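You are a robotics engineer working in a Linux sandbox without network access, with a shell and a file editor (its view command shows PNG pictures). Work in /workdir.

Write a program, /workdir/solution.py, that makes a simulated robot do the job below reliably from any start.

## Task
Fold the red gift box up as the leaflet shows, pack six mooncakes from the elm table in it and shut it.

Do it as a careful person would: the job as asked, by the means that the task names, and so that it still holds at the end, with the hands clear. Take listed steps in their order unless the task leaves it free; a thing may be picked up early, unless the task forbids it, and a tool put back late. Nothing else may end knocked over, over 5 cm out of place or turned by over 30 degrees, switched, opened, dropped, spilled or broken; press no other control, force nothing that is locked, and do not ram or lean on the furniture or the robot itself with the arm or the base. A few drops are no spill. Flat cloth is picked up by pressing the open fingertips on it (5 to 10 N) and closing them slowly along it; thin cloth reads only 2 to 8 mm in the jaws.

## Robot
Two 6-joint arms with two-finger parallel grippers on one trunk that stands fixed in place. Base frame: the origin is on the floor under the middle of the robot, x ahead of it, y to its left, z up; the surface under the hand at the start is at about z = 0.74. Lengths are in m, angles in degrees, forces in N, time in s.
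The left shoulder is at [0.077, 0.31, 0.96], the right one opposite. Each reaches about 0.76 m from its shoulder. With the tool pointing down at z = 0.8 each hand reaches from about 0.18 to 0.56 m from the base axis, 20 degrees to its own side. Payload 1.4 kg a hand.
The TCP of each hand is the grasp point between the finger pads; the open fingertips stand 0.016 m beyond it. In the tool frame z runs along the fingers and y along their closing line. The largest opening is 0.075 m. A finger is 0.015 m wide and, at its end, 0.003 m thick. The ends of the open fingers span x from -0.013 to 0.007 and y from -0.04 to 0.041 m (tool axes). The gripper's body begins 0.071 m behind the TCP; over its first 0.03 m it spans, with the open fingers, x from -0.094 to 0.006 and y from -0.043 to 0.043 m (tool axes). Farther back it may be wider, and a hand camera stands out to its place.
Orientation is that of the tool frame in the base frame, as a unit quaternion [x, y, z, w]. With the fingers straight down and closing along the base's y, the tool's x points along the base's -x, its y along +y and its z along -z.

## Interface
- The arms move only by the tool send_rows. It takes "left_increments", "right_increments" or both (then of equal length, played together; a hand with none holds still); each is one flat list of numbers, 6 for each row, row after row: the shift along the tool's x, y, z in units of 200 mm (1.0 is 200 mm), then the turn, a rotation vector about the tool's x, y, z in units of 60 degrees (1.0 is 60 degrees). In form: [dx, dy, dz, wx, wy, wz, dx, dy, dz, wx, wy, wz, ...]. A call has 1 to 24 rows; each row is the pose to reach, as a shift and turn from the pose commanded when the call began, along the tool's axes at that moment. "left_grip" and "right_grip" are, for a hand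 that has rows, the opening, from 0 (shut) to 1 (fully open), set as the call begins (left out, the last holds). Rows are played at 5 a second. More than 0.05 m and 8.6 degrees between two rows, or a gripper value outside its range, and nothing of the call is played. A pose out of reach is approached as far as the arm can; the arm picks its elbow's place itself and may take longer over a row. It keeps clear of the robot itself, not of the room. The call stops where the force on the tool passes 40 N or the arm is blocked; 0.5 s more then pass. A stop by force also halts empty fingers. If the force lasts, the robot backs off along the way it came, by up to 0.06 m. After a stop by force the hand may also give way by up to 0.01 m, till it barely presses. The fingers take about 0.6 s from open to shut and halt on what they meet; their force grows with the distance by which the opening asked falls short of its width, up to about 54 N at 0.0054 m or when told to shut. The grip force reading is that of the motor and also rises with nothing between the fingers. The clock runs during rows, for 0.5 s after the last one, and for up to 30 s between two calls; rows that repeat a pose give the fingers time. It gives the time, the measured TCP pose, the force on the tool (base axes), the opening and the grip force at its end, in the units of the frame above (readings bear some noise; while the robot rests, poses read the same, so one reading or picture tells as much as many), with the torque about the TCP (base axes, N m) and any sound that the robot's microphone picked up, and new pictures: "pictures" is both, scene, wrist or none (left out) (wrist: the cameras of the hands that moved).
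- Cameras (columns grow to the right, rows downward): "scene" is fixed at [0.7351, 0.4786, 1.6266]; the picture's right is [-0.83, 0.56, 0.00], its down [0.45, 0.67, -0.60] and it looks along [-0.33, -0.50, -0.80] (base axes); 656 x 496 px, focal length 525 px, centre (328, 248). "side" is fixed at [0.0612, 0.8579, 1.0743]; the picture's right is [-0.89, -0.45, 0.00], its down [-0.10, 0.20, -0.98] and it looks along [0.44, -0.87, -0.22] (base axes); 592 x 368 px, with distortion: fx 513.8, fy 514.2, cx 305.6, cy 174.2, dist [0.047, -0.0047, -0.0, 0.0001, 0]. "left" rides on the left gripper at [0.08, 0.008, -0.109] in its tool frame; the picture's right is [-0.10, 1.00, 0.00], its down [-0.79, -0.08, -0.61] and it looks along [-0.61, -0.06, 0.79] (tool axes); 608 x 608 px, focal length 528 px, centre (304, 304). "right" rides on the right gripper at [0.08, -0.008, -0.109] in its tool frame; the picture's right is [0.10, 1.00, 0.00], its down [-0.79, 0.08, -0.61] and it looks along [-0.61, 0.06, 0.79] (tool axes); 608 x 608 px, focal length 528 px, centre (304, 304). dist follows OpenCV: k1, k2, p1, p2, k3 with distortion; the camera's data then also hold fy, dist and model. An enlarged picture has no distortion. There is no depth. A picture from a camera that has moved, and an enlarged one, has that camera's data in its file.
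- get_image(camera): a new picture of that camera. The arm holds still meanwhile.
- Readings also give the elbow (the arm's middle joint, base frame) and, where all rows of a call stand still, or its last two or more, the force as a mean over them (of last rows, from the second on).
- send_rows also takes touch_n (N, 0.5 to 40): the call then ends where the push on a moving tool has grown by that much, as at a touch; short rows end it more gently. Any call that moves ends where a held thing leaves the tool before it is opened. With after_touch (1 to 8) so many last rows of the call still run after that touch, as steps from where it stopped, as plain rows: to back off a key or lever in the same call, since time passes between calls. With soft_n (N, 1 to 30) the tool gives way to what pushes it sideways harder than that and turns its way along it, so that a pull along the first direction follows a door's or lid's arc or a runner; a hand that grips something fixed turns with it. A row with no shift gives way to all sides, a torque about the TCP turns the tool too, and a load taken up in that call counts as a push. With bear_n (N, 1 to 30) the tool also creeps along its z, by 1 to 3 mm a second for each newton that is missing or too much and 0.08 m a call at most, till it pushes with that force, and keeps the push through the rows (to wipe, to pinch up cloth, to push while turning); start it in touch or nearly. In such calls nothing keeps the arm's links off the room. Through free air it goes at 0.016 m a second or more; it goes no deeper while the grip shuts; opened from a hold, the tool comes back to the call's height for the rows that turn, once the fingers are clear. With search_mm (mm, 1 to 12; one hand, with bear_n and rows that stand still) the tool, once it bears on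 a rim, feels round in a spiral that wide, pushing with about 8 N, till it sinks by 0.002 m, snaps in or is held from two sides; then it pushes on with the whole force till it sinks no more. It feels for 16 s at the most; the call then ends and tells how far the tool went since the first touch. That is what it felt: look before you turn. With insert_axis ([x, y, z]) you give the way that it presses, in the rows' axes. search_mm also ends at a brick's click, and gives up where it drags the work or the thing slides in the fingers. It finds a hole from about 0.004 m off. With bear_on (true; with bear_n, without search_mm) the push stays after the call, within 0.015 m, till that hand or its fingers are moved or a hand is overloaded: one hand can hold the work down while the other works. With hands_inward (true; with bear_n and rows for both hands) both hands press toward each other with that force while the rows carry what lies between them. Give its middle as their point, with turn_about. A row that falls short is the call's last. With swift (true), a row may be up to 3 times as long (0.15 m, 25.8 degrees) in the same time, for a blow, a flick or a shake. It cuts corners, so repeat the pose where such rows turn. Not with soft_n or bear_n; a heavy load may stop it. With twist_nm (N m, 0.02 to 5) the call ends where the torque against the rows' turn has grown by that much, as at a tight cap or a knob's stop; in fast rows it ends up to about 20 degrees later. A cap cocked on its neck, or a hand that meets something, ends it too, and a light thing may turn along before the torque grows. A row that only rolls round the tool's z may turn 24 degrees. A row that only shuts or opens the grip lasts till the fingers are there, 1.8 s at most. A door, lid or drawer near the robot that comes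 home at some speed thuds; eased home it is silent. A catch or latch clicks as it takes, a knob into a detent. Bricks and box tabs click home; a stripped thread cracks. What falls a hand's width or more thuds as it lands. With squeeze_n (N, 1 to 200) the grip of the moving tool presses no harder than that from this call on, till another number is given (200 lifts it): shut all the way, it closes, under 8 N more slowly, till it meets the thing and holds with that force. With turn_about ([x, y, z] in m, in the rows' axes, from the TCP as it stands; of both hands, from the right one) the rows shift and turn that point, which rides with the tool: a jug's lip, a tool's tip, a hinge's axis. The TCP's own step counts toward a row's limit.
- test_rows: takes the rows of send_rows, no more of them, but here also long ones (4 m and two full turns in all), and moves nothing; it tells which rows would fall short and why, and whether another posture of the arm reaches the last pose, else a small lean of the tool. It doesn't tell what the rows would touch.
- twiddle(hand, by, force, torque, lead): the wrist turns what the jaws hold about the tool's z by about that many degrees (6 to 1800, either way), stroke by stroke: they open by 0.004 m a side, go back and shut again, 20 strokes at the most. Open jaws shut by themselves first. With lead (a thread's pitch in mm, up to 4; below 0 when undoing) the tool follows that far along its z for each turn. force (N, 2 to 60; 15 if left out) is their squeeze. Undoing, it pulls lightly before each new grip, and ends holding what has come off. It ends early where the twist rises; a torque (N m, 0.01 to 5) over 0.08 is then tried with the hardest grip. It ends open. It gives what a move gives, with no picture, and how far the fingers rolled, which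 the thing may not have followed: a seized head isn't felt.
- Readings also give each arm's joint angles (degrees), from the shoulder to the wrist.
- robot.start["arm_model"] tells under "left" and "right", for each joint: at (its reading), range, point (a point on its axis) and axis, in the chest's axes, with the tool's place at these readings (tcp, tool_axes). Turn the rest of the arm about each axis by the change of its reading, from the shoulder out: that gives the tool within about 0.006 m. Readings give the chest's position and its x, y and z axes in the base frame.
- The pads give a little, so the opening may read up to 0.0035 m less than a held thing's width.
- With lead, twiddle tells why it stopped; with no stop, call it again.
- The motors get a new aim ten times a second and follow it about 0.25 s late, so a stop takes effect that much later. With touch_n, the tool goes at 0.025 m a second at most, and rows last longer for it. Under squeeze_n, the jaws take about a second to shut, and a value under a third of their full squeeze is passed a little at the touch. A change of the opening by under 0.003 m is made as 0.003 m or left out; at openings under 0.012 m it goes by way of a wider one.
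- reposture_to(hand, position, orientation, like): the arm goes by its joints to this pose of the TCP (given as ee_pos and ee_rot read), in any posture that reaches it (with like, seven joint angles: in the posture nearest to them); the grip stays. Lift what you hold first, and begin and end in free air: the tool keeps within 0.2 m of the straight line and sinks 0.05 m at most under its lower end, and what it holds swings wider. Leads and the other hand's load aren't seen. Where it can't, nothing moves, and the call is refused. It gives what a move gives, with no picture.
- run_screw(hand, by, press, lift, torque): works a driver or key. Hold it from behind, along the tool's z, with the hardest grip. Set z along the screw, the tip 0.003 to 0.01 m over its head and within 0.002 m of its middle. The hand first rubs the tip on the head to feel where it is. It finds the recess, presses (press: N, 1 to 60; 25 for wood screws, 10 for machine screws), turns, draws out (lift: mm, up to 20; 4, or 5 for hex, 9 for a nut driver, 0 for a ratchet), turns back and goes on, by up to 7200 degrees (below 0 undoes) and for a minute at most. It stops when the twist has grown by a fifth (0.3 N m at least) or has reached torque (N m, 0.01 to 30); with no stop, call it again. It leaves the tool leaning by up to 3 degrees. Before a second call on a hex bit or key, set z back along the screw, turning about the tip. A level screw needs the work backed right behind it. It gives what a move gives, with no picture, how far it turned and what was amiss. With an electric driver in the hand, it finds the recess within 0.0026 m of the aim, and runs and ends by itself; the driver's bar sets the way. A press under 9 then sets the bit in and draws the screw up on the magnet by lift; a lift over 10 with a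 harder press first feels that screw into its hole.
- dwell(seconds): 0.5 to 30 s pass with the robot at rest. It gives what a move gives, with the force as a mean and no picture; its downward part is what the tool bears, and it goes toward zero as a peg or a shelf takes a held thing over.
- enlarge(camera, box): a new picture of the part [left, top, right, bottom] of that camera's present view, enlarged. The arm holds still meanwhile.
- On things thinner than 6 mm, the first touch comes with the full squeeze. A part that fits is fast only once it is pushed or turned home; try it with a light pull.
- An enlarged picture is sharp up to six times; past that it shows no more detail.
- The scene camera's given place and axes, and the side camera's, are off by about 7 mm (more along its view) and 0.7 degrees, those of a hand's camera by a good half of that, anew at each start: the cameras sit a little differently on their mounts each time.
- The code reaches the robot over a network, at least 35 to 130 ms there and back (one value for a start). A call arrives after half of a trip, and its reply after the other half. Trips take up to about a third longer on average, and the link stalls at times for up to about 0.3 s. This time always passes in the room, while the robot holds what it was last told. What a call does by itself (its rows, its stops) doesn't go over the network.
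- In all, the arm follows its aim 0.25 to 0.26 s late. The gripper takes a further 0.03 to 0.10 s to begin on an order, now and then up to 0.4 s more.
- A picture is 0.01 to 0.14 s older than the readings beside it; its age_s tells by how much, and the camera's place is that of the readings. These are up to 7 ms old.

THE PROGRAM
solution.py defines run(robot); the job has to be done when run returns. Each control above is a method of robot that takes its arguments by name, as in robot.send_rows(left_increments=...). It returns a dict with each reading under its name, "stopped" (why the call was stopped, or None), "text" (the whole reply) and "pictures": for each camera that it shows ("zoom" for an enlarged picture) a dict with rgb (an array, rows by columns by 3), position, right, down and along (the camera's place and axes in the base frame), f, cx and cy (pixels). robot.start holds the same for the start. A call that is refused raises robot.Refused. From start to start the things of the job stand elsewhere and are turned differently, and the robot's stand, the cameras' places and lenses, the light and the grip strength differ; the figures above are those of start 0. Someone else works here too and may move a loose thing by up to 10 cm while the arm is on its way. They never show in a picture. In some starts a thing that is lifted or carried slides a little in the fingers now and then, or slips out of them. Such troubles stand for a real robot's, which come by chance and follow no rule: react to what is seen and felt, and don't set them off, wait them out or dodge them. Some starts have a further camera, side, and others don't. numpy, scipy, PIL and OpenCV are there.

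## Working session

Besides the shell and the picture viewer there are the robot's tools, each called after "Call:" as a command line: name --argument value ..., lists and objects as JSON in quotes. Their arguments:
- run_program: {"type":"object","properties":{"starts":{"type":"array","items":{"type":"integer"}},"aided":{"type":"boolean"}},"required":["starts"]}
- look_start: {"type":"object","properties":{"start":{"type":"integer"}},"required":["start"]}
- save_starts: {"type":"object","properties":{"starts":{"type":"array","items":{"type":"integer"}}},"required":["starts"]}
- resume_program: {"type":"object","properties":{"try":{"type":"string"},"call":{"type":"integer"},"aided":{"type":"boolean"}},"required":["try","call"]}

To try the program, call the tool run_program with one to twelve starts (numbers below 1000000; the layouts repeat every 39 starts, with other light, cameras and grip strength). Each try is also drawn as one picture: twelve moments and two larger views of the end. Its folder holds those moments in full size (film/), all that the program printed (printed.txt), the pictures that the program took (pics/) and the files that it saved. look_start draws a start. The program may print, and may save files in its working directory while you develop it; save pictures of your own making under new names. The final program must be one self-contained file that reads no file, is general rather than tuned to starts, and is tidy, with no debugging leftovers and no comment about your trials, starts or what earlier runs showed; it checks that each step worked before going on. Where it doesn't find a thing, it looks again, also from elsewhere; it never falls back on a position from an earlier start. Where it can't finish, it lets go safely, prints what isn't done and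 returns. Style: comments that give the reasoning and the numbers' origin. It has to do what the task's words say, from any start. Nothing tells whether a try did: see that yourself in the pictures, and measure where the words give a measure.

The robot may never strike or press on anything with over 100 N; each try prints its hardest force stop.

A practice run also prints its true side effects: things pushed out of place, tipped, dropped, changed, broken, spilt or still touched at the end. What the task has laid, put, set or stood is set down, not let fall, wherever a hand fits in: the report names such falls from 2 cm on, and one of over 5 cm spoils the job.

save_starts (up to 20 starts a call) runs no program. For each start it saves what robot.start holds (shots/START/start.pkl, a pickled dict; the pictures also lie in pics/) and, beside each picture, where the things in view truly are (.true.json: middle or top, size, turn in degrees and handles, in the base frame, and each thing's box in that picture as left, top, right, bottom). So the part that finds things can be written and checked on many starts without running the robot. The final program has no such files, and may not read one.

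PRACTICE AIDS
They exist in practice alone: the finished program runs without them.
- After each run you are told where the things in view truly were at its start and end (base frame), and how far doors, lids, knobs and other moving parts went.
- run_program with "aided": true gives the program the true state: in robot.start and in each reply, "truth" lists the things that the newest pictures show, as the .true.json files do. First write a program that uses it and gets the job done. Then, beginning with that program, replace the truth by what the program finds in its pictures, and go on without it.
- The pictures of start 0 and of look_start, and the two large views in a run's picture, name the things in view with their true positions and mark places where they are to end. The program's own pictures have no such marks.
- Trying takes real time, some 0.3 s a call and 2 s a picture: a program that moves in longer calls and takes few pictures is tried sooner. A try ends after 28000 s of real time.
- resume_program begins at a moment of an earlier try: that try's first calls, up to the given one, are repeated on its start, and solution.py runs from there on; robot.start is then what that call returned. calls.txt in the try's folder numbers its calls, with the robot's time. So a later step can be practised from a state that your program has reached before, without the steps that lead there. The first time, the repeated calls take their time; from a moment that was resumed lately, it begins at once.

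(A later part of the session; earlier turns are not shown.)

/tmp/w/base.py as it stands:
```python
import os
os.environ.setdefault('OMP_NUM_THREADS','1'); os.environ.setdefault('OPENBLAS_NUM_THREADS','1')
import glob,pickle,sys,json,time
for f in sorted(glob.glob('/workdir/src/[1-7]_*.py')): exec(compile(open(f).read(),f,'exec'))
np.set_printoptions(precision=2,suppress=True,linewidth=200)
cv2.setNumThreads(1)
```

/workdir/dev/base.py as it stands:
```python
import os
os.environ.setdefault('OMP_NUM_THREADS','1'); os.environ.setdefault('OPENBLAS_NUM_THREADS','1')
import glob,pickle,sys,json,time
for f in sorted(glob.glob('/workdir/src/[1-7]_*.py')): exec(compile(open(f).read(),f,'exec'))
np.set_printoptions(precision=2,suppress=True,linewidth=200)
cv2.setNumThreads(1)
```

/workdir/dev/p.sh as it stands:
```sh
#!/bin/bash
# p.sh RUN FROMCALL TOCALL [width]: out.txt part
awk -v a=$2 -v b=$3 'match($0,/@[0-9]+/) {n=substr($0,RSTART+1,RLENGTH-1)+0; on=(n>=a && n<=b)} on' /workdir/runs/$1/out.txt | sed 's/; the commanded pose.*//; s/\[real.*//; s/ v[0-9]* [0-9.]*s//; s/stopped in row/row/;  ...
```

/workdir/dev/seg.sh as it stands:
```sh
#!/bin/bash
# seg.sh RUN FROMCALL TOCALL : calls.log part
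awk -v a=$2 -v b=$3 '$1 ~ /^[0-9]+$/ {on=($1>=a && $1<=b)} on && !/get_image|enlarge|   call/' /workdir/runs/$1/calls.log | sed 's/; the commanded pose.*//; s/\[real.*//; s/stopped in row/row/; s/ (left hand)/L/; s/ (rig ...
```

```bash
cd /workdir; for r in runs/09[2345]*; do echo "== $(basename $r)"; grep -v "^##" $r/calls.log | grep -B3 "click" | cut -c1-120; done 2>/dev/null | head -120
```

```text
== 092_start0
271 600 l[4] [ -1. -69.  29.] w26 F[ 0. -0.  1.] B(-3,-1,0)   
272 604 l[10] [ -1. -70.  27.] w9 F[-0.  1. -0.] B(-3,-2,0) in110  
273 606 l[10] [  0. -70.  27.] w9 F[ 1. -0.  5.] B(-3,-2,0) ri73 in108  
274 609 l[10] [  1. -71.  25.] w9 F[ 1. -0. 12.] B(-3,-2,0) ri80 in100  click, click
== 092_start12
== 092_start18
== 092_start23
== 092_start30
== 092_start32
432 900 l[6] [ 50. -71.  25.] w9 F[-0.  0.  6.] B(-9,-1,0)   
433 902 l[6] [ 50. -70.  24.] w9 F[ 1. -1. 12.] B(-9,-1,0)   
434 904 l[6] [ 50. -70.  24.] w9 F[ 1.  0. 16.] B(-9,-1,0) ri80  
435 905 l[6] [ 50. -71.  23.] w9 F[ 0. -0. 21.] B(-9,-1,0)   click, click
== 092_start35
== 092_start7
== 093_start12
== 093_start18
== 093_start20
== 093_start23
== 093_start30
303 642 l[10] [ -1. -71.  26.] w9 F[-2.  1.  1.] B(5,2,-0) in109  
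304 645 l[8] [ -1. -71.  25.] w9 F[ 1. -1.  6.] B(5,2,-0)   
305 647 l[8] [ -1. -71.  23.] w9 F[ 1.  1. 11.] B(5,2,-0) ri79 in102  
306 649 l[8] [ -1. -71.  21.] w9 F[ 1. -1. 16.] B(5,2,-0) ri81 in100  click, click
== 093_start32
== 093_start35
== 093_start7
== 094_start32
260 557 l[10] [ -3. -70.  25.] w9 F[ 1. -0.  1.] B(-7,3,-0) in111 fr90  
261 559 l[8] [ -3. -70.  23.] w9 F[ 2. -0.  6.] B(-7,3,-0)   
262 561 l[8] [ -3. -70.  21.] w9 F[ 1. -1. 11.] B(-7,3,-0) ri79 in101  
263 564 l[8] [ -3. -70.  20.] w9 F[ 1.  0. 15.] B(-7,3,-0)   click, click
== 095_start40
283 519 l[3] [ 51. -71.  22.] w26 F[ 0. -1. -1.] B(-2,1,0)   
284 520 l[3] [ 51. -71.  74.] w26 F[ 0. -0. -1.] B(-2,1,0)   
285 522 l[4] [ 49. -68.  58.] w0 F[ 0.  1. -1.] B(-2,1,0)   
286 524 l[7] [ 48. -70.  44.] w0 F[ 4. -0. 17.] B(-2,1,0) ri84 in95  click, click
== 095_start42
235 471 l[3] [  4. -72.  22.] w26 F[ 0. -0.  0.] B(-5,-4,-0)   
236 472 l[3] [  5. -74.  70.] w26 F[ 1. -1. -0.] B(-5,-4,-0)   
237 474 l[4] [  2. -70.  56.] w0 F[1. 0. 1.] B(-5,-4,-0)   
238 476 l[7] [  1. -72.  41.] w0 F[ 0.  1. 18.] B(-5,-4,-0) ri89 in90  click, click
== 095_start43
252 484 l[10] [ -1. -70.  28.] w9 F[-1.  1.  0.] B(-8,-0,0) in110  
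253 486 l[7] [ -1. -71.  27.] w9 F[1. 1. 6.] B(-8,-0,0) ri74 in107 sN88  
254 488 l[7] [ -1. -71.  26.] w9 F[ 1. -1. 10.] B(-8,-0,0) ri76 in105  
255 490 l[7] [ -1. -71.  24.] w10 F[ 0. -0. 15.] B(-8,-0,0) ri81 in100  click, click
== 095_start47
== 095_start51
427 772 l[10] [-51. -72.  25.] w9 F[-1.  0.  0.] B(-12,-4,1) in110  
428 775 l[8] [-51. -72.  24.] w9 F[0. 1. 6.] B(-12,-4,1)   
429 777 l[8] [-52. -73.  22.] w9 F[-0.  2. 12.] B(-12,-4,1) ri76 in105  
430 779 l[8] [-51. -73.  20.] w9 F[-0.  1. 18.] B(-12,-4,1) ri81 in100  click, click
== 095_start54
222 449 l[10] [  1. -72.  25.] w10 F[-1.  1.  0.] B(-6,1,0) fr90  
223 452 l[9] [  0. -72.  24.] w9 F[-1.  1.  6.] B(-6,1,-1)   
224 454 l[9] [  0. -72.  22.] w9 F[ 2. -1. 10.] B(-6,1,-1)   
225 456 l[9] [  0. -72.  13.] w9 F[ 1. -1. 13.] B(-6,1,-1) in98 ri82  click, click
== 095_start60
216 440 l[3] [ -1. -59.   7.] w24 F[-0. -0.  0.] B(-16,5,0) ri96  
217 442 l[2] [ -1. -61.   7.] w20 F[-1. -0.  1.] B(-16,5,0) in77 ri86  
218 443 l[3] [ -2. -63.   8.] w20 F[-1.  1. -0.] B(-16,5,0)   
219 445 l[2] [ -4. -67.   9.] w13 F[ 0.  0. -1.] B(-16,4,0) in98 ri81 stopped in row 2 (left hand): the held thing left 
== 095_start66
259 497 l[10] [ 50. -69.  24.] w9 F[-1. -0.  1.] B(-2,-1,0) in110  
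260 499 l[7] [ 50. -70.  23.] w9 F[ 0. -1.  6.] B(-2,-1,0)   
261 501 l[7] [ 50. -70.  22.] w9 F[ 0. -0. 11.] B(-2,-1,0) ri75 in105  
262 503 l[7] [ 50. -71.  21.] w9 F[ 1.  1. 17.] B(-2,-1,0) ri81 in100  click, click
== 095_start73
274 506 l[2] [ -6. -63.  11.] w19 F[ 2.  0. -1.] B(-12,-0,0) in87 ri79 stopped in row 2 (left hand): the held thing left
275 507 l[3] [ -3. -61.   9.] w19 F[-3.  0.  3.] r[3] [ 3. 64.  1.] w60 F[-1. -2. 19.] B(-11,0,0)   
276 508 l[3] [ -4. -64.   9.] w19 F[-2.  1. -1.] B(-11,0,0)   
277 510 l[2] [ -0. -67.   7.] w13 F[-1.  1.  0.] B(-11,0,0) in98 ri81  click, click
== 095_start75
275 537 l[10] [  1. -72.  25.] w9 F[-0.  0.  1.] B(-13,-3,-0) in102  
276 539 l[7] [  1. -72.  24.] w9 F[-1.  1.  5.] B(-13,-3,-0)   
277 541 l[7] [  1. -72.  22.] w9 F[-0. -0. 11.] B(-13,-3,-0)   
278 543 l[7] [  1. -72.  21.] w9 F[ 0. -0. 16.] B(-13,-3,-0) ri80  click, click
```

```bash
cd /workdir; for r in runs/095*; do echo "$(basename $r): $(grep -v '^##' $r/calls.log | grep -m1 "dwell {'seconds': 5}" | cut -c1-80) | $(grep -m1 -A1 '^RaiseSides' $r/out.txt | head -1 | cut -c1-100) | $(grep -m1 'look.*sF' $r/out.txt | grep -o 'sN[0-9]* sF[0-9]*')"; done; dev/seg.sh 095_start47 50 65 150;  dev/seg.sh 095_start43 80 89 150; dev/seg.sh 095_start40 75 84 150; cat dev/mock.py | head -70
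```

```text
095_start40: 49 82 dwell {'seconds': 5} fr2 sN26 sF46 | RaiseSides@20 1.00 right ((30, 30), 55, 0.03, 30, -1) (-0.045, 5, 150, 90)  [real 27 cpu 5] | sN52 sF29
095_start42: 44 77 dwell {'seconds': 5} ba15 sN25 sF47 wF7 | RaiseSides@29 0.82 left ((30, 30), 74, -0.03, -30, 1) (0.045, 35, 300, 0)  [real 52 cpu 8] | sN52 sF27
095_start43: 54 96 dwell {'seconds': 5} fr2 sN24 sF48 | RaiseSides@38 0.89 right ((30, 30), 74, 0.03, 30, -1) (-0.045, 5, 150, 90)  [real 71 cpu 11] | sN52 sF23
095_start47: 53 98 dwell {'seconds': 5} ba15 sN24 sF47 wF7 | RaiseSides@38 0.80 left ((30, 30), 74, 0.03, -30, 1) (0.045, 35, 270, 0)  [real 74 cpu 13] | sN52 sF25
095_start51: 64 126 dwell {'seconds': 5} ba14 sN25 sF47 wF7 | RaiseSides@20 0.68 left ((38, 22), 74, 0.03, 30, -1) (0.045, 35, 270, 0)  [real 32 cpu 5] | sN52 sF25
095_start54: 36 67 dwell {'seconds': 5} ba15 sN26 sF47 wF8 | RaiseSides@21 0.93 left ((30, 30), 55, -0.03, -30, 1) (0.045, 5, 240, 0)  [real 32 cpu 5] | sN52 sF27
095_start60: 35 63 dwell {'seconds': 5} fr2 sN25 sF47 | RaiseSides@20 0.91 right ((38, 22), 74, -0.03, 30, -1) (-0.045, 20, 90, 0)  [real 31 cpu 5] | sN52 sF29
095_start66: 35 62 dwell {'seconds': 5} fr2 sN26 sF46 | RaiseSides@20 0.92 right ((30, 30), 55, 0.03, 30, -1) (-0.045, 35, 90, 0)  [real 31 cpu 5] | sN52 sF29
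095_start73: 36 60 dwell {'seconds': 5} fr2 sN27 sF46 | RaiseSides@20 0.90 right ((30, 30), 74, 0.03, 30, -1) (-0.045, 5, 150, 90)  [real 26 cpu 5] | sN52 sF30
095_start75: 35 67 dwell {'seconds': 5} sN30 sF43 | RaiseSides@20 0.68 right ((30, 30), 55, -0.03, 30, -1) (-0.045, 35, 90, 0)  [real 31 cpu 5] | sN52 sF27
50 89 l[3] [76 -35 112] w19 F[2 -0 -0] B(-19,-1,-2 t31) 
51 91 l[6] [74 -34 113] w2 F[1 -1 -1] B(-18,-2,-2 t30) sN27 sF30 
52 93 l[5] [32 -32 163] w2 F[2 -3 -5] B(-37,-1,-2 t48) sN24 sF47 ba15 wF7 
53 98 dwell {'seconds': 5} ba15 sN24 sF47 wF7
54 101 r[9] [-109 44 50] w0 F[-2 -3 -2] B(-40,-0,-2 t44) sN29 ba4 sF30 wF3 
55 103 r[10] [20 273 237] w75 F[-2 -1 1] B(-43,-0,-2 t45) sN27 
56 106 l[9] [89 -29 47] w2 F[2 -0 -1] B(-9,3,-2 t8) sN75 fr2 ba-1 sF25 
57 107 l[3] [91 -34 20] w2 F[3 1 3] B(-4,-3,-1) sN93 
58 112 dwell {'seconds': 4} sN93 sF25
59 113 l[4] [102 -33 21] w2 F[-1 -1 -0] B(2,-2,-1 t1) sN74 
60 114 l[3] [103 -32 21] w30 F[-1 1 -1] B(1,-2,-1) sN52 
61 116 l[3] [116 -55 63] w30 F[-2 -1 -1] B(1,-2,-1) 
62 118 l[10] [160 -57 238] w74 F[-1 -0 -2] B(1,-2,-1) wF1 
## look@65 t=118 v3 0.7s B(0.448,0.070,157) sN52 sF25 | err(-1,-2,0.1) cakes 6+0
## sN@65 0.93 right (0, 35, -1) 
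80 149 l[13] [-120 -39 73] w66 F[2 -2 -1] r[13] [174 217 242] w74 F[0 0 0] B(-6,-3,0) 
## glance ('left',) err(6,3,-0.4) (np.float64(42.41364535129267), np.float64(45.06314793132957))
82 152 l[12] [-115 -50 4] w66 F[0 -0 8] B(-6,-3,0) 
83 154 l[4] [-110 -49 3] w41 F[-1 1 12] B(-4,-3,0) sF26 
84 156 l[3] [-110 -48 12] w21 F[-1 -1 14] B(-2,-2,1) sF42 
85 157 l[3] [-104 -46 26] w12 F[-2 1 -0] B(-0,-1,1 t1) sF61 row 3L: slip
86 158 l[2] [-103 -48 24] w10 F[4 -3 -0] B(14,1,4) sF30 row 1L: slip
87 160 l[2] [-99 -50 3] w10 F[-2 1 10] B(20,2,5 t10) sF10 ba2 
88 161 l[4] [-98 -50 3] w0 F[0 -1 11] B(18,2,5 t9) fr2 
## TROUBLE@88 the left jaws don't hold what they should in ['do:1748', 'take_side:1580', 'pinch:1189']
89 163 l[5] [-103 -49 7] w24 F[-1 -1 1] B(24,6,7 t6) 
75 133 l[10] [-119 -3 67] w66 F[2 -1 0] B(-1,3,0) sF24 
## glance ('left',) err(0,-3,-0.4) (np.float64(59.50375914101282), np.float64(64.39088511302226))
77 136 l[13] [-120 -1 5] w66 F[-1 1 8] B(-0,3,0) 
78 138 l[4] [-111 -2 4] w40 F[-0 -1 12] B(0,3,0) 
79 139 l[3] [-113 -1 13] w22 F[-2 -1 15] B(1,2,0) sF41 
80 140 l[3] [-110 -1 19] w14 F[-1 -2 15] B(1,2,0) sF53 
81 142 l[4] [-95 -1 27] w3 F[1 -3 20] B(1,2,0) sF85 
82 145 l[12] [-78 5 20] w3 F[0 2 6] B(-6,8,0) sF143 feF-11 beF-11 
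83 155 dwell {'seconds': 9} sN86 sF148 feF-28 beF-28
84 157 l[10] [-104 5 33] w2 F[-2 1 -0] B(-9,6,-1 t1) sF90 feF-13 beF-13 
# kinematic dry run: python3 dev/mock.py 3 5 7 [-v]
exec(open('/workdir/dev/base.py').read())
VERB='-v' in sys.argv
class Fake:
    class Refused(Exception): pass
    def __init__(s,n):
        s.start=pickle.load(open(f'/workdir/shots/{n}/start.pkl','rb'))
        s.T={k:pose(Rotation.from_quat(s.start[k+'_ee_rot']).as_matrix(),s.start[k+'_ee_pos']) for k in SIDES}
        s.w={k:.075 for k in SIDES}; s.t=0; s.calls=0; s.pics=0
        s.things=[t for f in glob.glob(f'/workdir/shots/{n}/pics/*.true.json') for t in json.load(open(f))['things']]
    def reply(s):
        r={'stopped':None,'time':s.t}
        for k in SIDES:
            r[k+'_ee_pos']=s.T[k][:3,3].tolist(); r[k+'_ee_rot']=Rotation.from_matrix(s.T[k][:3,:3]).as_quat().tolist(); r[k+'_width']=s.w[k]; r[k+'_joint angles']=s.start[k+'_joint angles']
        s.calls+=1
        if s.calls>3000: raise SystemExit('too many calls')
        return r
    def send_rows(s,**a):
        ns=set()
        for k in SIDES:
            if k+'_grip' in a:
                assert k+'_increments' in a, 'grip without rows'
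                assert 0<=a[k+'_grip']<=1
                s.w[k]=a[k+'_grip']*.075
            if k+'_increments' in a:
                R=np.reshape(a[k+'_increments'],(-1,6)); ns.add(len(R)); assert 1<=len(R)<=24 and np.isfinite(R).all()
                Ts=pose(Rotation.from_rotvec(R[:,3:]*np.radians(60)).as_matrix(),R[:,:3]*.2)
                st=inverse(np.concatenate([[np.eye(4)],Ts[:-1]]))@Ts
                d,an=length(st[:,:3,3]).max(),np.degrees(length(rotvec(st))).max()
                if d>.05 or an>8.6: print('   !!! ROW LIMIT',d,an)
                s.T[k]=s.T[k]@Ts[-1]
        assert len(ns)==1
        s.t+=ns.pop()*.2+.6
        return s.reply()
    def dwell(s,seconds): s.t+=seconds; return s.reply()
def m_cal(c):
    r=c.robot; b=next(t for t in r.things if t['name']=='red gift box')
    c.belief.box=on_table(*b['centre'][:2],b['yaw'])
    views=[c.belief.admit(View(r.start['pictures'][n],c.hands,n)) for n in ('scene',*SIDES)]
    c.room.survey(c.belief,views)
    for t in r.things:
        if t['name']=='mooncake':
            p=np.array([*t['centre'][:2],TABLE+CAKE_HEIGHT])
            if all(length(p-o)>.02 for o in c.room.loose): c.room.loose.append(p)
    print('box',b['centre'][:2],b['yaw']%360,'edge %.2f end %.2f'%(c.room.edge,c.room.end),'leaflet x %.2f'%c.room.leaflet[:,0].min(),len(c.room.loose),'cakes')
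    m_look(c)
def m_look(c,*a,**k):
    lookouts = {side: c.lookouts(side) for side in sorted(SIDES, key=lambda side: -c.tip(side)[2, 3])}
    c.travel({side: keys[0] for side, keys in lookouts.items()}); c.robot.pics+=3
def m_glance(c,side,*a,**k): c.robot.pics+=1
Cell.calibrate,Cell.look,Cell.glance=m_cal,m_look,m_glance
Cell.check_grip=lambda *a,**k:None
Cell.picture=lambda c,n:None
_admit=Belief.admit
Belief.admit=lambda b,v: v and _admit(b,v)
Room.notice=lambda r,b,v:list(r.loose)
Belief.discover=lambda b,v:1
_lk=LockFront.do
def lk(s,*a):
    try: _lk(s,*a)
    except Trouble as e:
        if 'click' not in str(e): raise
    s.cell.clicks=2
LockFront.do=lk
_both=Cell.both
def both(c,keys,*a,**k):
    _both(c,keys,*a,**k)
    for side in keys:
        q=c.joints(side,Batch(keys[side][-1:],c.belief.folds),c.belief.box)[0][0]
        c.robot.true=getattr(c.robot,'true',{}); c.robot.true[side]=(c.robot.T[side].copy(),q); c.hands[side].q=q
```

```bash
cd /workdir; sed -n 226p runs/095_start66/calls.txt | cut -c1-600; grep -h "left the tool" runs/095*/calls.txt | head -3 | cut -c1-400; head -c 600 runs/095_start66/calls.txt; grep -h -m2 "left the tool" runs/095_start66/calls.log
```

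```text
226 445.4 s send_rows
1 2.9 s send_rows
2 3.0 s get_image
3 3.1 s get_image
4 3.1 s get_image
5 3.5 s enlarge
6 5.5 s send_rows
7 5.6 s get_image
8 9.0 s send_rows
9 9.1 s get_image
10 12.7 s send_rows
11 12.8 s get_image
12 14.8 s send_rows
13 16.6 s send_rows
14 16.6 s get_image
15 20.8 s send_rows
16 20.9 s get_image
17 24.9 s send_rows
18 25.0 s get_image
19 27.0 s send_rows
20 27.1 s enlarge
21 36.3 s send_rows
22 36.3 s get_image
23 40.2 s send_rows
24 40.4 s get_image
25 42.9 s send_rows
26 44.7 s send_rows
27 45.9 s send_rows
28 48.1 s send_rows
29 49.2 s send_rows
30 50.6 s send_rows
31 52.0 s send_rows
32221 439 l[2] [ -1. -66.   7.] w24 F[-0. -1. -0.] B(-3,-3,-0) in73 fr88 ri87 stopped in row 2 (left hand): the held thing left the tool; the commanded pose is now the measured one 
##    call 221 stopped in row 2 (left hand): the held thing left the tool; the commanded pose is now the measured one  
```

```bash
cd /workdir; dev/p.sh 095_start51 620 680 | cut -c1-200; dev/seg.sh 095_start51 640 658 170; cat src/3_body.py; dev/p.sh 095_start73 380 700 | cut -c1-170
```

```text
 look@626 t=1132 B(0.450,0.090,172) ba18 li18 fl71 beN87 beF83 wN85 wF86 | err(12,7,-0.4) cakes 2+5
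MoveCake@626 0.46 right (50, 180) (50, 150) [734 -209]->[544 -272] 
 look@638 t=1158 B(0.450,0.090,172) ba18 li18 fl71 beN87 beF83 wN85 wF86 | err(11,7,-0.4) cakes 2+5
c6@638 0.50 right (18, 195) (18, 225) [552 -273]->[395 118] 
 call 649 ['row 4 (row 4: the arm would meet the other arm; short by 0.029 m and 3.0 degrees)'] 
 look@649 t=1182 B(0.451,0.091,171) ba18 li18 fl71 beN87 beF83 wN85 wF86 | err(10,6,-0.6) VF cakes 1+6
Carry@649 0.89 left ('front', -0.04, 20, -1) -> (0.42,0.09,180) 
 call 650 ['row 1 (row 1: the arm would meet the other arm; short by 0.039 m and 5.0 degrees)'] 
 TROUBLE@650 row 1 (row 1: the arm would meet the other arm; short by 0.039 m and 5.0 degrees) in ['do:2188', 'approach:1464', 'travel:1243']
 look@656 t=1192 B(0.450,0.090,172) ba18 li18 fl71 beN87 beF83 wN85 wF86 | err(12,7,-0.4) cakes 1+6
Carry@656 1.04 left ('front', 0, 0, -1) -> (0.42,0.09,180) 
 look@667 t=1208 B(0.424,0.095,181) ba18 li17 fl71 beN87 beF83 wN85 wF86 | err(12,4,-0.2) cakes 1+6
ShutLid@667 0.23 left (0, -1) (-35, 1) 
 call 672 row 2L: slip
 call 678 row 5L: slip
 call 687 row 3L: slip
 call 690 row 6L: slip
641 1165 r[9] [-156 350 10] w68 F[-0 -1 -0] B(-11,-7,0) 
642 1169 r[9] [-155 350 8] w46 F[-1 0 0] B(-11,-7,0) 
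643 1174 r[24] [-17 42 58] w46 F[-5 -5 -0] B(-11,-7,0) 
644 1176 r[6] [55 -22 47] w46 F[0 0 -1] B(-11,-7,0) 
## glance ('right',) err(10,6,-0.6) (np.float64(59.944528489294434), np.float64(61.87570265651142))
646 1178 r[5] [56 -21 12] w46 F[-0 0 0] B(-10,-6,1) 
647 1180 r[3] [57 -21 11] w54 F[0 1 1] B(-10,-6,1) 
648 1181 r[4] [56 -20 61] w54 F[3 4 -1] B(-10,-6,1) 
649 1182 l[5] [166 -61 260] w75 F[1 1 1] B(-10,-6,1) 
## look@649 t=1182 v0 0.2s B(0.451,0.091,171) fr89 ri80 in98 ba18 li18 fl71 sN88 sF88 feN90 feF90 beN87 beF83 wN85 wF86 | err(10,6,-0.6) VISION FAIL cakes 1+6
## Carry@649 0.89 left ('front', -0.04, 20, -1) -> (0.42,0.09,180) 
650 1186 l[12] [174 -58 258] w24 F[0 0 -2] r[12] [50 8 94] w75 F[-1 -0 0] B(0,0,-0) 
## TROUBLE@650 row 1 (row 1: the arm would meet the other arm; short by 0.039 m and 5.0 degrees) in ['do:2188', 'approach:1464', 'travel:1243']
651 1188 r[5] [33 33 120] w75 F[-1 0 0] B(0,0,-0) 
652 1189 r[3] [45 49 176] w75 F[-1 -1 -2] B(0,0,-0) 
653 1192 l[9] [147 -66 240] w75 F[0 1 -1] r[9] [104 292 242] w75 F[-1 -0 0] B(0,0,-0) 
## look@656 t=1192 v3 0.6s B(0.450,0.090,172) fr89 ri80 in98 ba18 li18 fl71 sN88 sF88 feN90 feF90 beN87 beF83 wN85 wF86 | err(12,7,-0.4) cakes 1+6
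## Carry@656 1.04 left ('front', 0, 0, -1) -> (0.42,0.09,180) 
657 1197 l[8] [-1 -68 77] w24 F[3 -1 -0] r[8] [88 286 241] w75 F[0 1 -1] B(-11,-7,0) 
## glance ('left',) err(12,4,-0.5) (np.float64(34.65157275917796), np.float64(35.27750993967408))


# ------------------------------------------------------------------------------------------------
# The robot's shape as balls (x, y, z, radius), for choosing poses that touch nothing and for
# masking the arms in pictures. The sizes are the task's, filled in from pictures of the gripper.

TIP = shift(16 * MM * Z)                          # the fingertips' middle in the tool frame
JAWS = 75 * MM
STIFFNESS = np.array([80, 80, 80, 10, 10, 10.0])  # N m per radian that a joint lags its command


def finger_balls():
    """One finger in the tip frame, its inner face at y = 0: a wedge that widens away from the camera."""
    balls = []
    for back in (2, 7, 13, 20, 28, 37, 47, 58, 70):
        radius = np.interp(back, [0, 26, 70], [1.5, 3.8, 11])
        heel = np.interp(back, [0, 46, 61, 70], [-6, -40, -55, -88]) + radius
        count = 2 + int((6 - radius - heel) / (radius + 5))
        balls += [(x, radius, -back, radius) for x in np.linspace(6 - radius, heel, count)]
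    return np.array(balls) * MM


FINGER = finger_balls()
HAND = np.vstack([FINGER, FINGER * [1, -1, 1, 1],
                  MM * grid((-80, -56, -32, -8), (-30, -10, 10, 30), [-96], [15]),  # the palm
                  MM * grid([-44], [0], (-125, -150, -180), [32]),                  # its motor
                  MM * np.array([(10, 0, -160, 12), (36, 0, -152, 12), (62, 0, -144, 12),
                                 (90, 0, -136, 22)])])                              # the camera
JAW_OF = np.repeat([1, -1, 0], [len(FINGER), len(FINGER), len(HAND) - 2 * len(FINGER)])
FINGER_END = (JAW_OF != 0) & (HAND[:, 2] > -22 * MM)
ARM_RADII = np.array([0.032] * 3 + [0.04] * 9)
# Enough of a hand's and an arm's balls for a first choice among many poses.
COARSE = np.r_[0, 12, 20, 26, 31, 35, 36, 48, 56, 62, 67, 71, 72, 75, 84, 87:len(HAND) + len(ARM_RADII)]
BULK = np.array([0, 36, 72, 75, 84, 87, 90, 94])  # fewer still: fingertips, palm, motor and camera
RADII = np.r_[HAND[:, 3], ARM_RADII]
# The robot's own check, which halts arms that near each other, takes the wrists for stouter than they are.
GIRTH = RADII.copy()
GIRTH[len(HAND) + np.array([-5, 2, 3, 4, 5])] = 0.06, 0.06, 0.065, 0.045, 0.045


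def hand_centres(T, width):
    return spread(T, HAND[:, :3] + np.multiply.outer(width, np.outer(JAW_OF / 2, Y)))


def body_centres(chain, q, width):
    """The hand, the wrist's motor, the forearm and the upper arm."""
    T, p, a = chain.forward(q)
    p, a, wrist = np.moveaxis(p, -2, 0), a[..., 4, :], apply(T, chain.wrist_in_tool)
    arm = ([wrist + 0.035 * a, wrist + 0.068 * a, (wrist + 0.05 * a + p[3]) / 2]
           + [p[3] + (p[2] - p[3]) * u for u in (0, 0.2, 0.4, 0.6, 0.8, 1)]
           + [p[2] + (p[1] - p[2]) * u for u in (0.25, 0.5, 0.75)])
    return np.concatenate([hand_centres(T @ TIP, width), np.stack(arm, -2)], -2)


def between(a, b):
    """The gap between two arms, each given by the centres of its balls in any number of poses."""
    a, b = (centres[..., COARSE, :].reshape(-1, 3) for centres in (a, b))
    return (cdist(a, b) - np.resize(GIRTH[COARSE], len(a))[:, None] - np.resize(GIRTH[COARSE], len(b))).min()


def from_trunk(centres):
    """The distance from the beam and the arms' feet, as wide as the robot's own check takes them."""
    x, y, z = np.moveaxis(centres, -1, 0)
    beam = np.hypot(np.maximum(x - 0.162, 0), np.maximum(abs(z - 0.8165) - 0.0415, 0))
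    feet = np.sqrt((x - 0.06) ** 2 + (abs(y) - 0.3) ** 2 + np.maximum(z - 0.96, 0) ** 2) - 0.07
    return np.minimum(beam, feet)


def from_panels(motions, centres):
    """The distance of each centre from each panel."""
    local = spread(inverse(motions), centres[..., None, :, :]).astype(np.float32)
    return np.hypot(np.maximum(beside(local), 0), np.maximum(abs(local[..., 2] - CARD / 2) - CARD / 2, 0))


def from_cakes(centres, cakes):
    """The distance of each centre from the nearest cake; cakes are given by the middles of their tops."""
    offsets = centres[..., None, :] - cakes
    return np.hypot(np.maximum(length(offsets[..., :2]) - CAKE_RADIUS, 0), np.maximum(offsets[..., 2], 0)).min(-1, initial=1)
 look@384 t=702 B(0.418,0.055,163) ba33 li14 fl70 beN87 beF87 wN85 wF85 | err(4,6,-0.1) STALE? ba=12 VF cakes 5+0
c1@384 1.02 left (18, 270) (18, 150) [458 274]->[468 8] 
 look@398 t=731 B(0.421,0.056,164) ba12 li14 fl70 beN87 beF84 wN85 wF85 | err(4,5,-0.5) cakes 4+1
c2@398 0.80 left (8, 195) (8, 60) [334 316]->[482 58] 
 look@412 t=759 B(0.424,0.055,163) ba12 li14 fl70 beN87 beF84 wN85 wF85 | err(3,5,-0.2) cakes 3+2
c3@412 1.05 right (18, 180) (18, 195) [469 -275]->[413 20] 
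 look@425 t=784 B(0.424,0.055,163) ba12 li14 fl70 beN87 beF84 wN85 wF85 | err(3,5,-0.2) cakes 2+3
c4@425 0.98 right (18, 105) (18, 225) [326 -344]->[430 74] 
 look@440 t=816 B(0.424,0.055,163) ba12 li14 fl70 beN87 beF84 wN85 wF85 | err(3,5,-0.2) cakes 1+4
c5@440 0.60 left (-10, 225) (-10, 195) [204 234]->[357 37] 
 look@465 t=848 B(0.423,0.055,163) ba12 li14 fl70 beN86 beF84 wN85 wF85 | err(3,5,-0.2) beN+4 cakes 1+4
Carry@465 1.04 left ('front', 0, 0, -1) -> (0.45,0.06,172) 
 look@476 t=867 B(0.445,0.055,170) ba12 li14 fl70 beN86 beF84 wN85 wF85 | err(3,5,-0.6) cakes 1+4
Carry@476 1.02 left ('front', 0, 0, -1) -> (0.48,0.06,172) 
 look@491 t=891 B(0.479,0.057,171) ba12 li14 fl70 beN86 beF84 wN85 wF85 | err(3,5,-0.5) cakes 1+4
c5@491 0.06 left (30, 210) (30, 135) [546 71]->[539 67] 
 look@516 t=923 B(0.478,0.057,170) ba11 li14 fl70 beN86 beF84 wN85 wF85 | err(4,6,-0.6) cakes 0+5
 look@532 t=935 B(0.478,0.056,170) ba11 li14 fl70 beN86 beF84 wN85 wF85 | err(4,6,-0.6) beN+5 cakes 0+5
 look@536 t=941 B(0.478,0.057,170) ba11 li14 fl70 beN86 beF84 wN85 wF85 | err(4,6,-0.5) cakes 1+4
c5@536 0.52 left (18, 225) (18, 225) [486 71]->[481 77] 
 look@561 t=970 B(0.478,0.056,170) ba11 li14 fl70 beN86 beF84 wN85 wF85 | err(4,6,-0.6) beN+5 cakes 0+5
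 look@577 t=982 B(0.478,0.056,170) ba11 li14 fl70 beN86 beF84 wN85 wF85 | err(4,7,-0.6) beN+5 cakes 0+5
 look@593 t=994 B(0.478,0.056,170) ba11 li14 fl70 beN86 beF84 wN85 wF85 | err(4,7,-0.7) beN+5 cakes 0+5
 look@609 t=1007 B(0.478,0.056,170) ba11 li14 fl70 beN86 beF84 wN85 wF85 | err(4,7,-0.6) beN+5 cakes 0+5
END
[sim 1007 calls 609 real 1435 cpu 112 rss 620]
```

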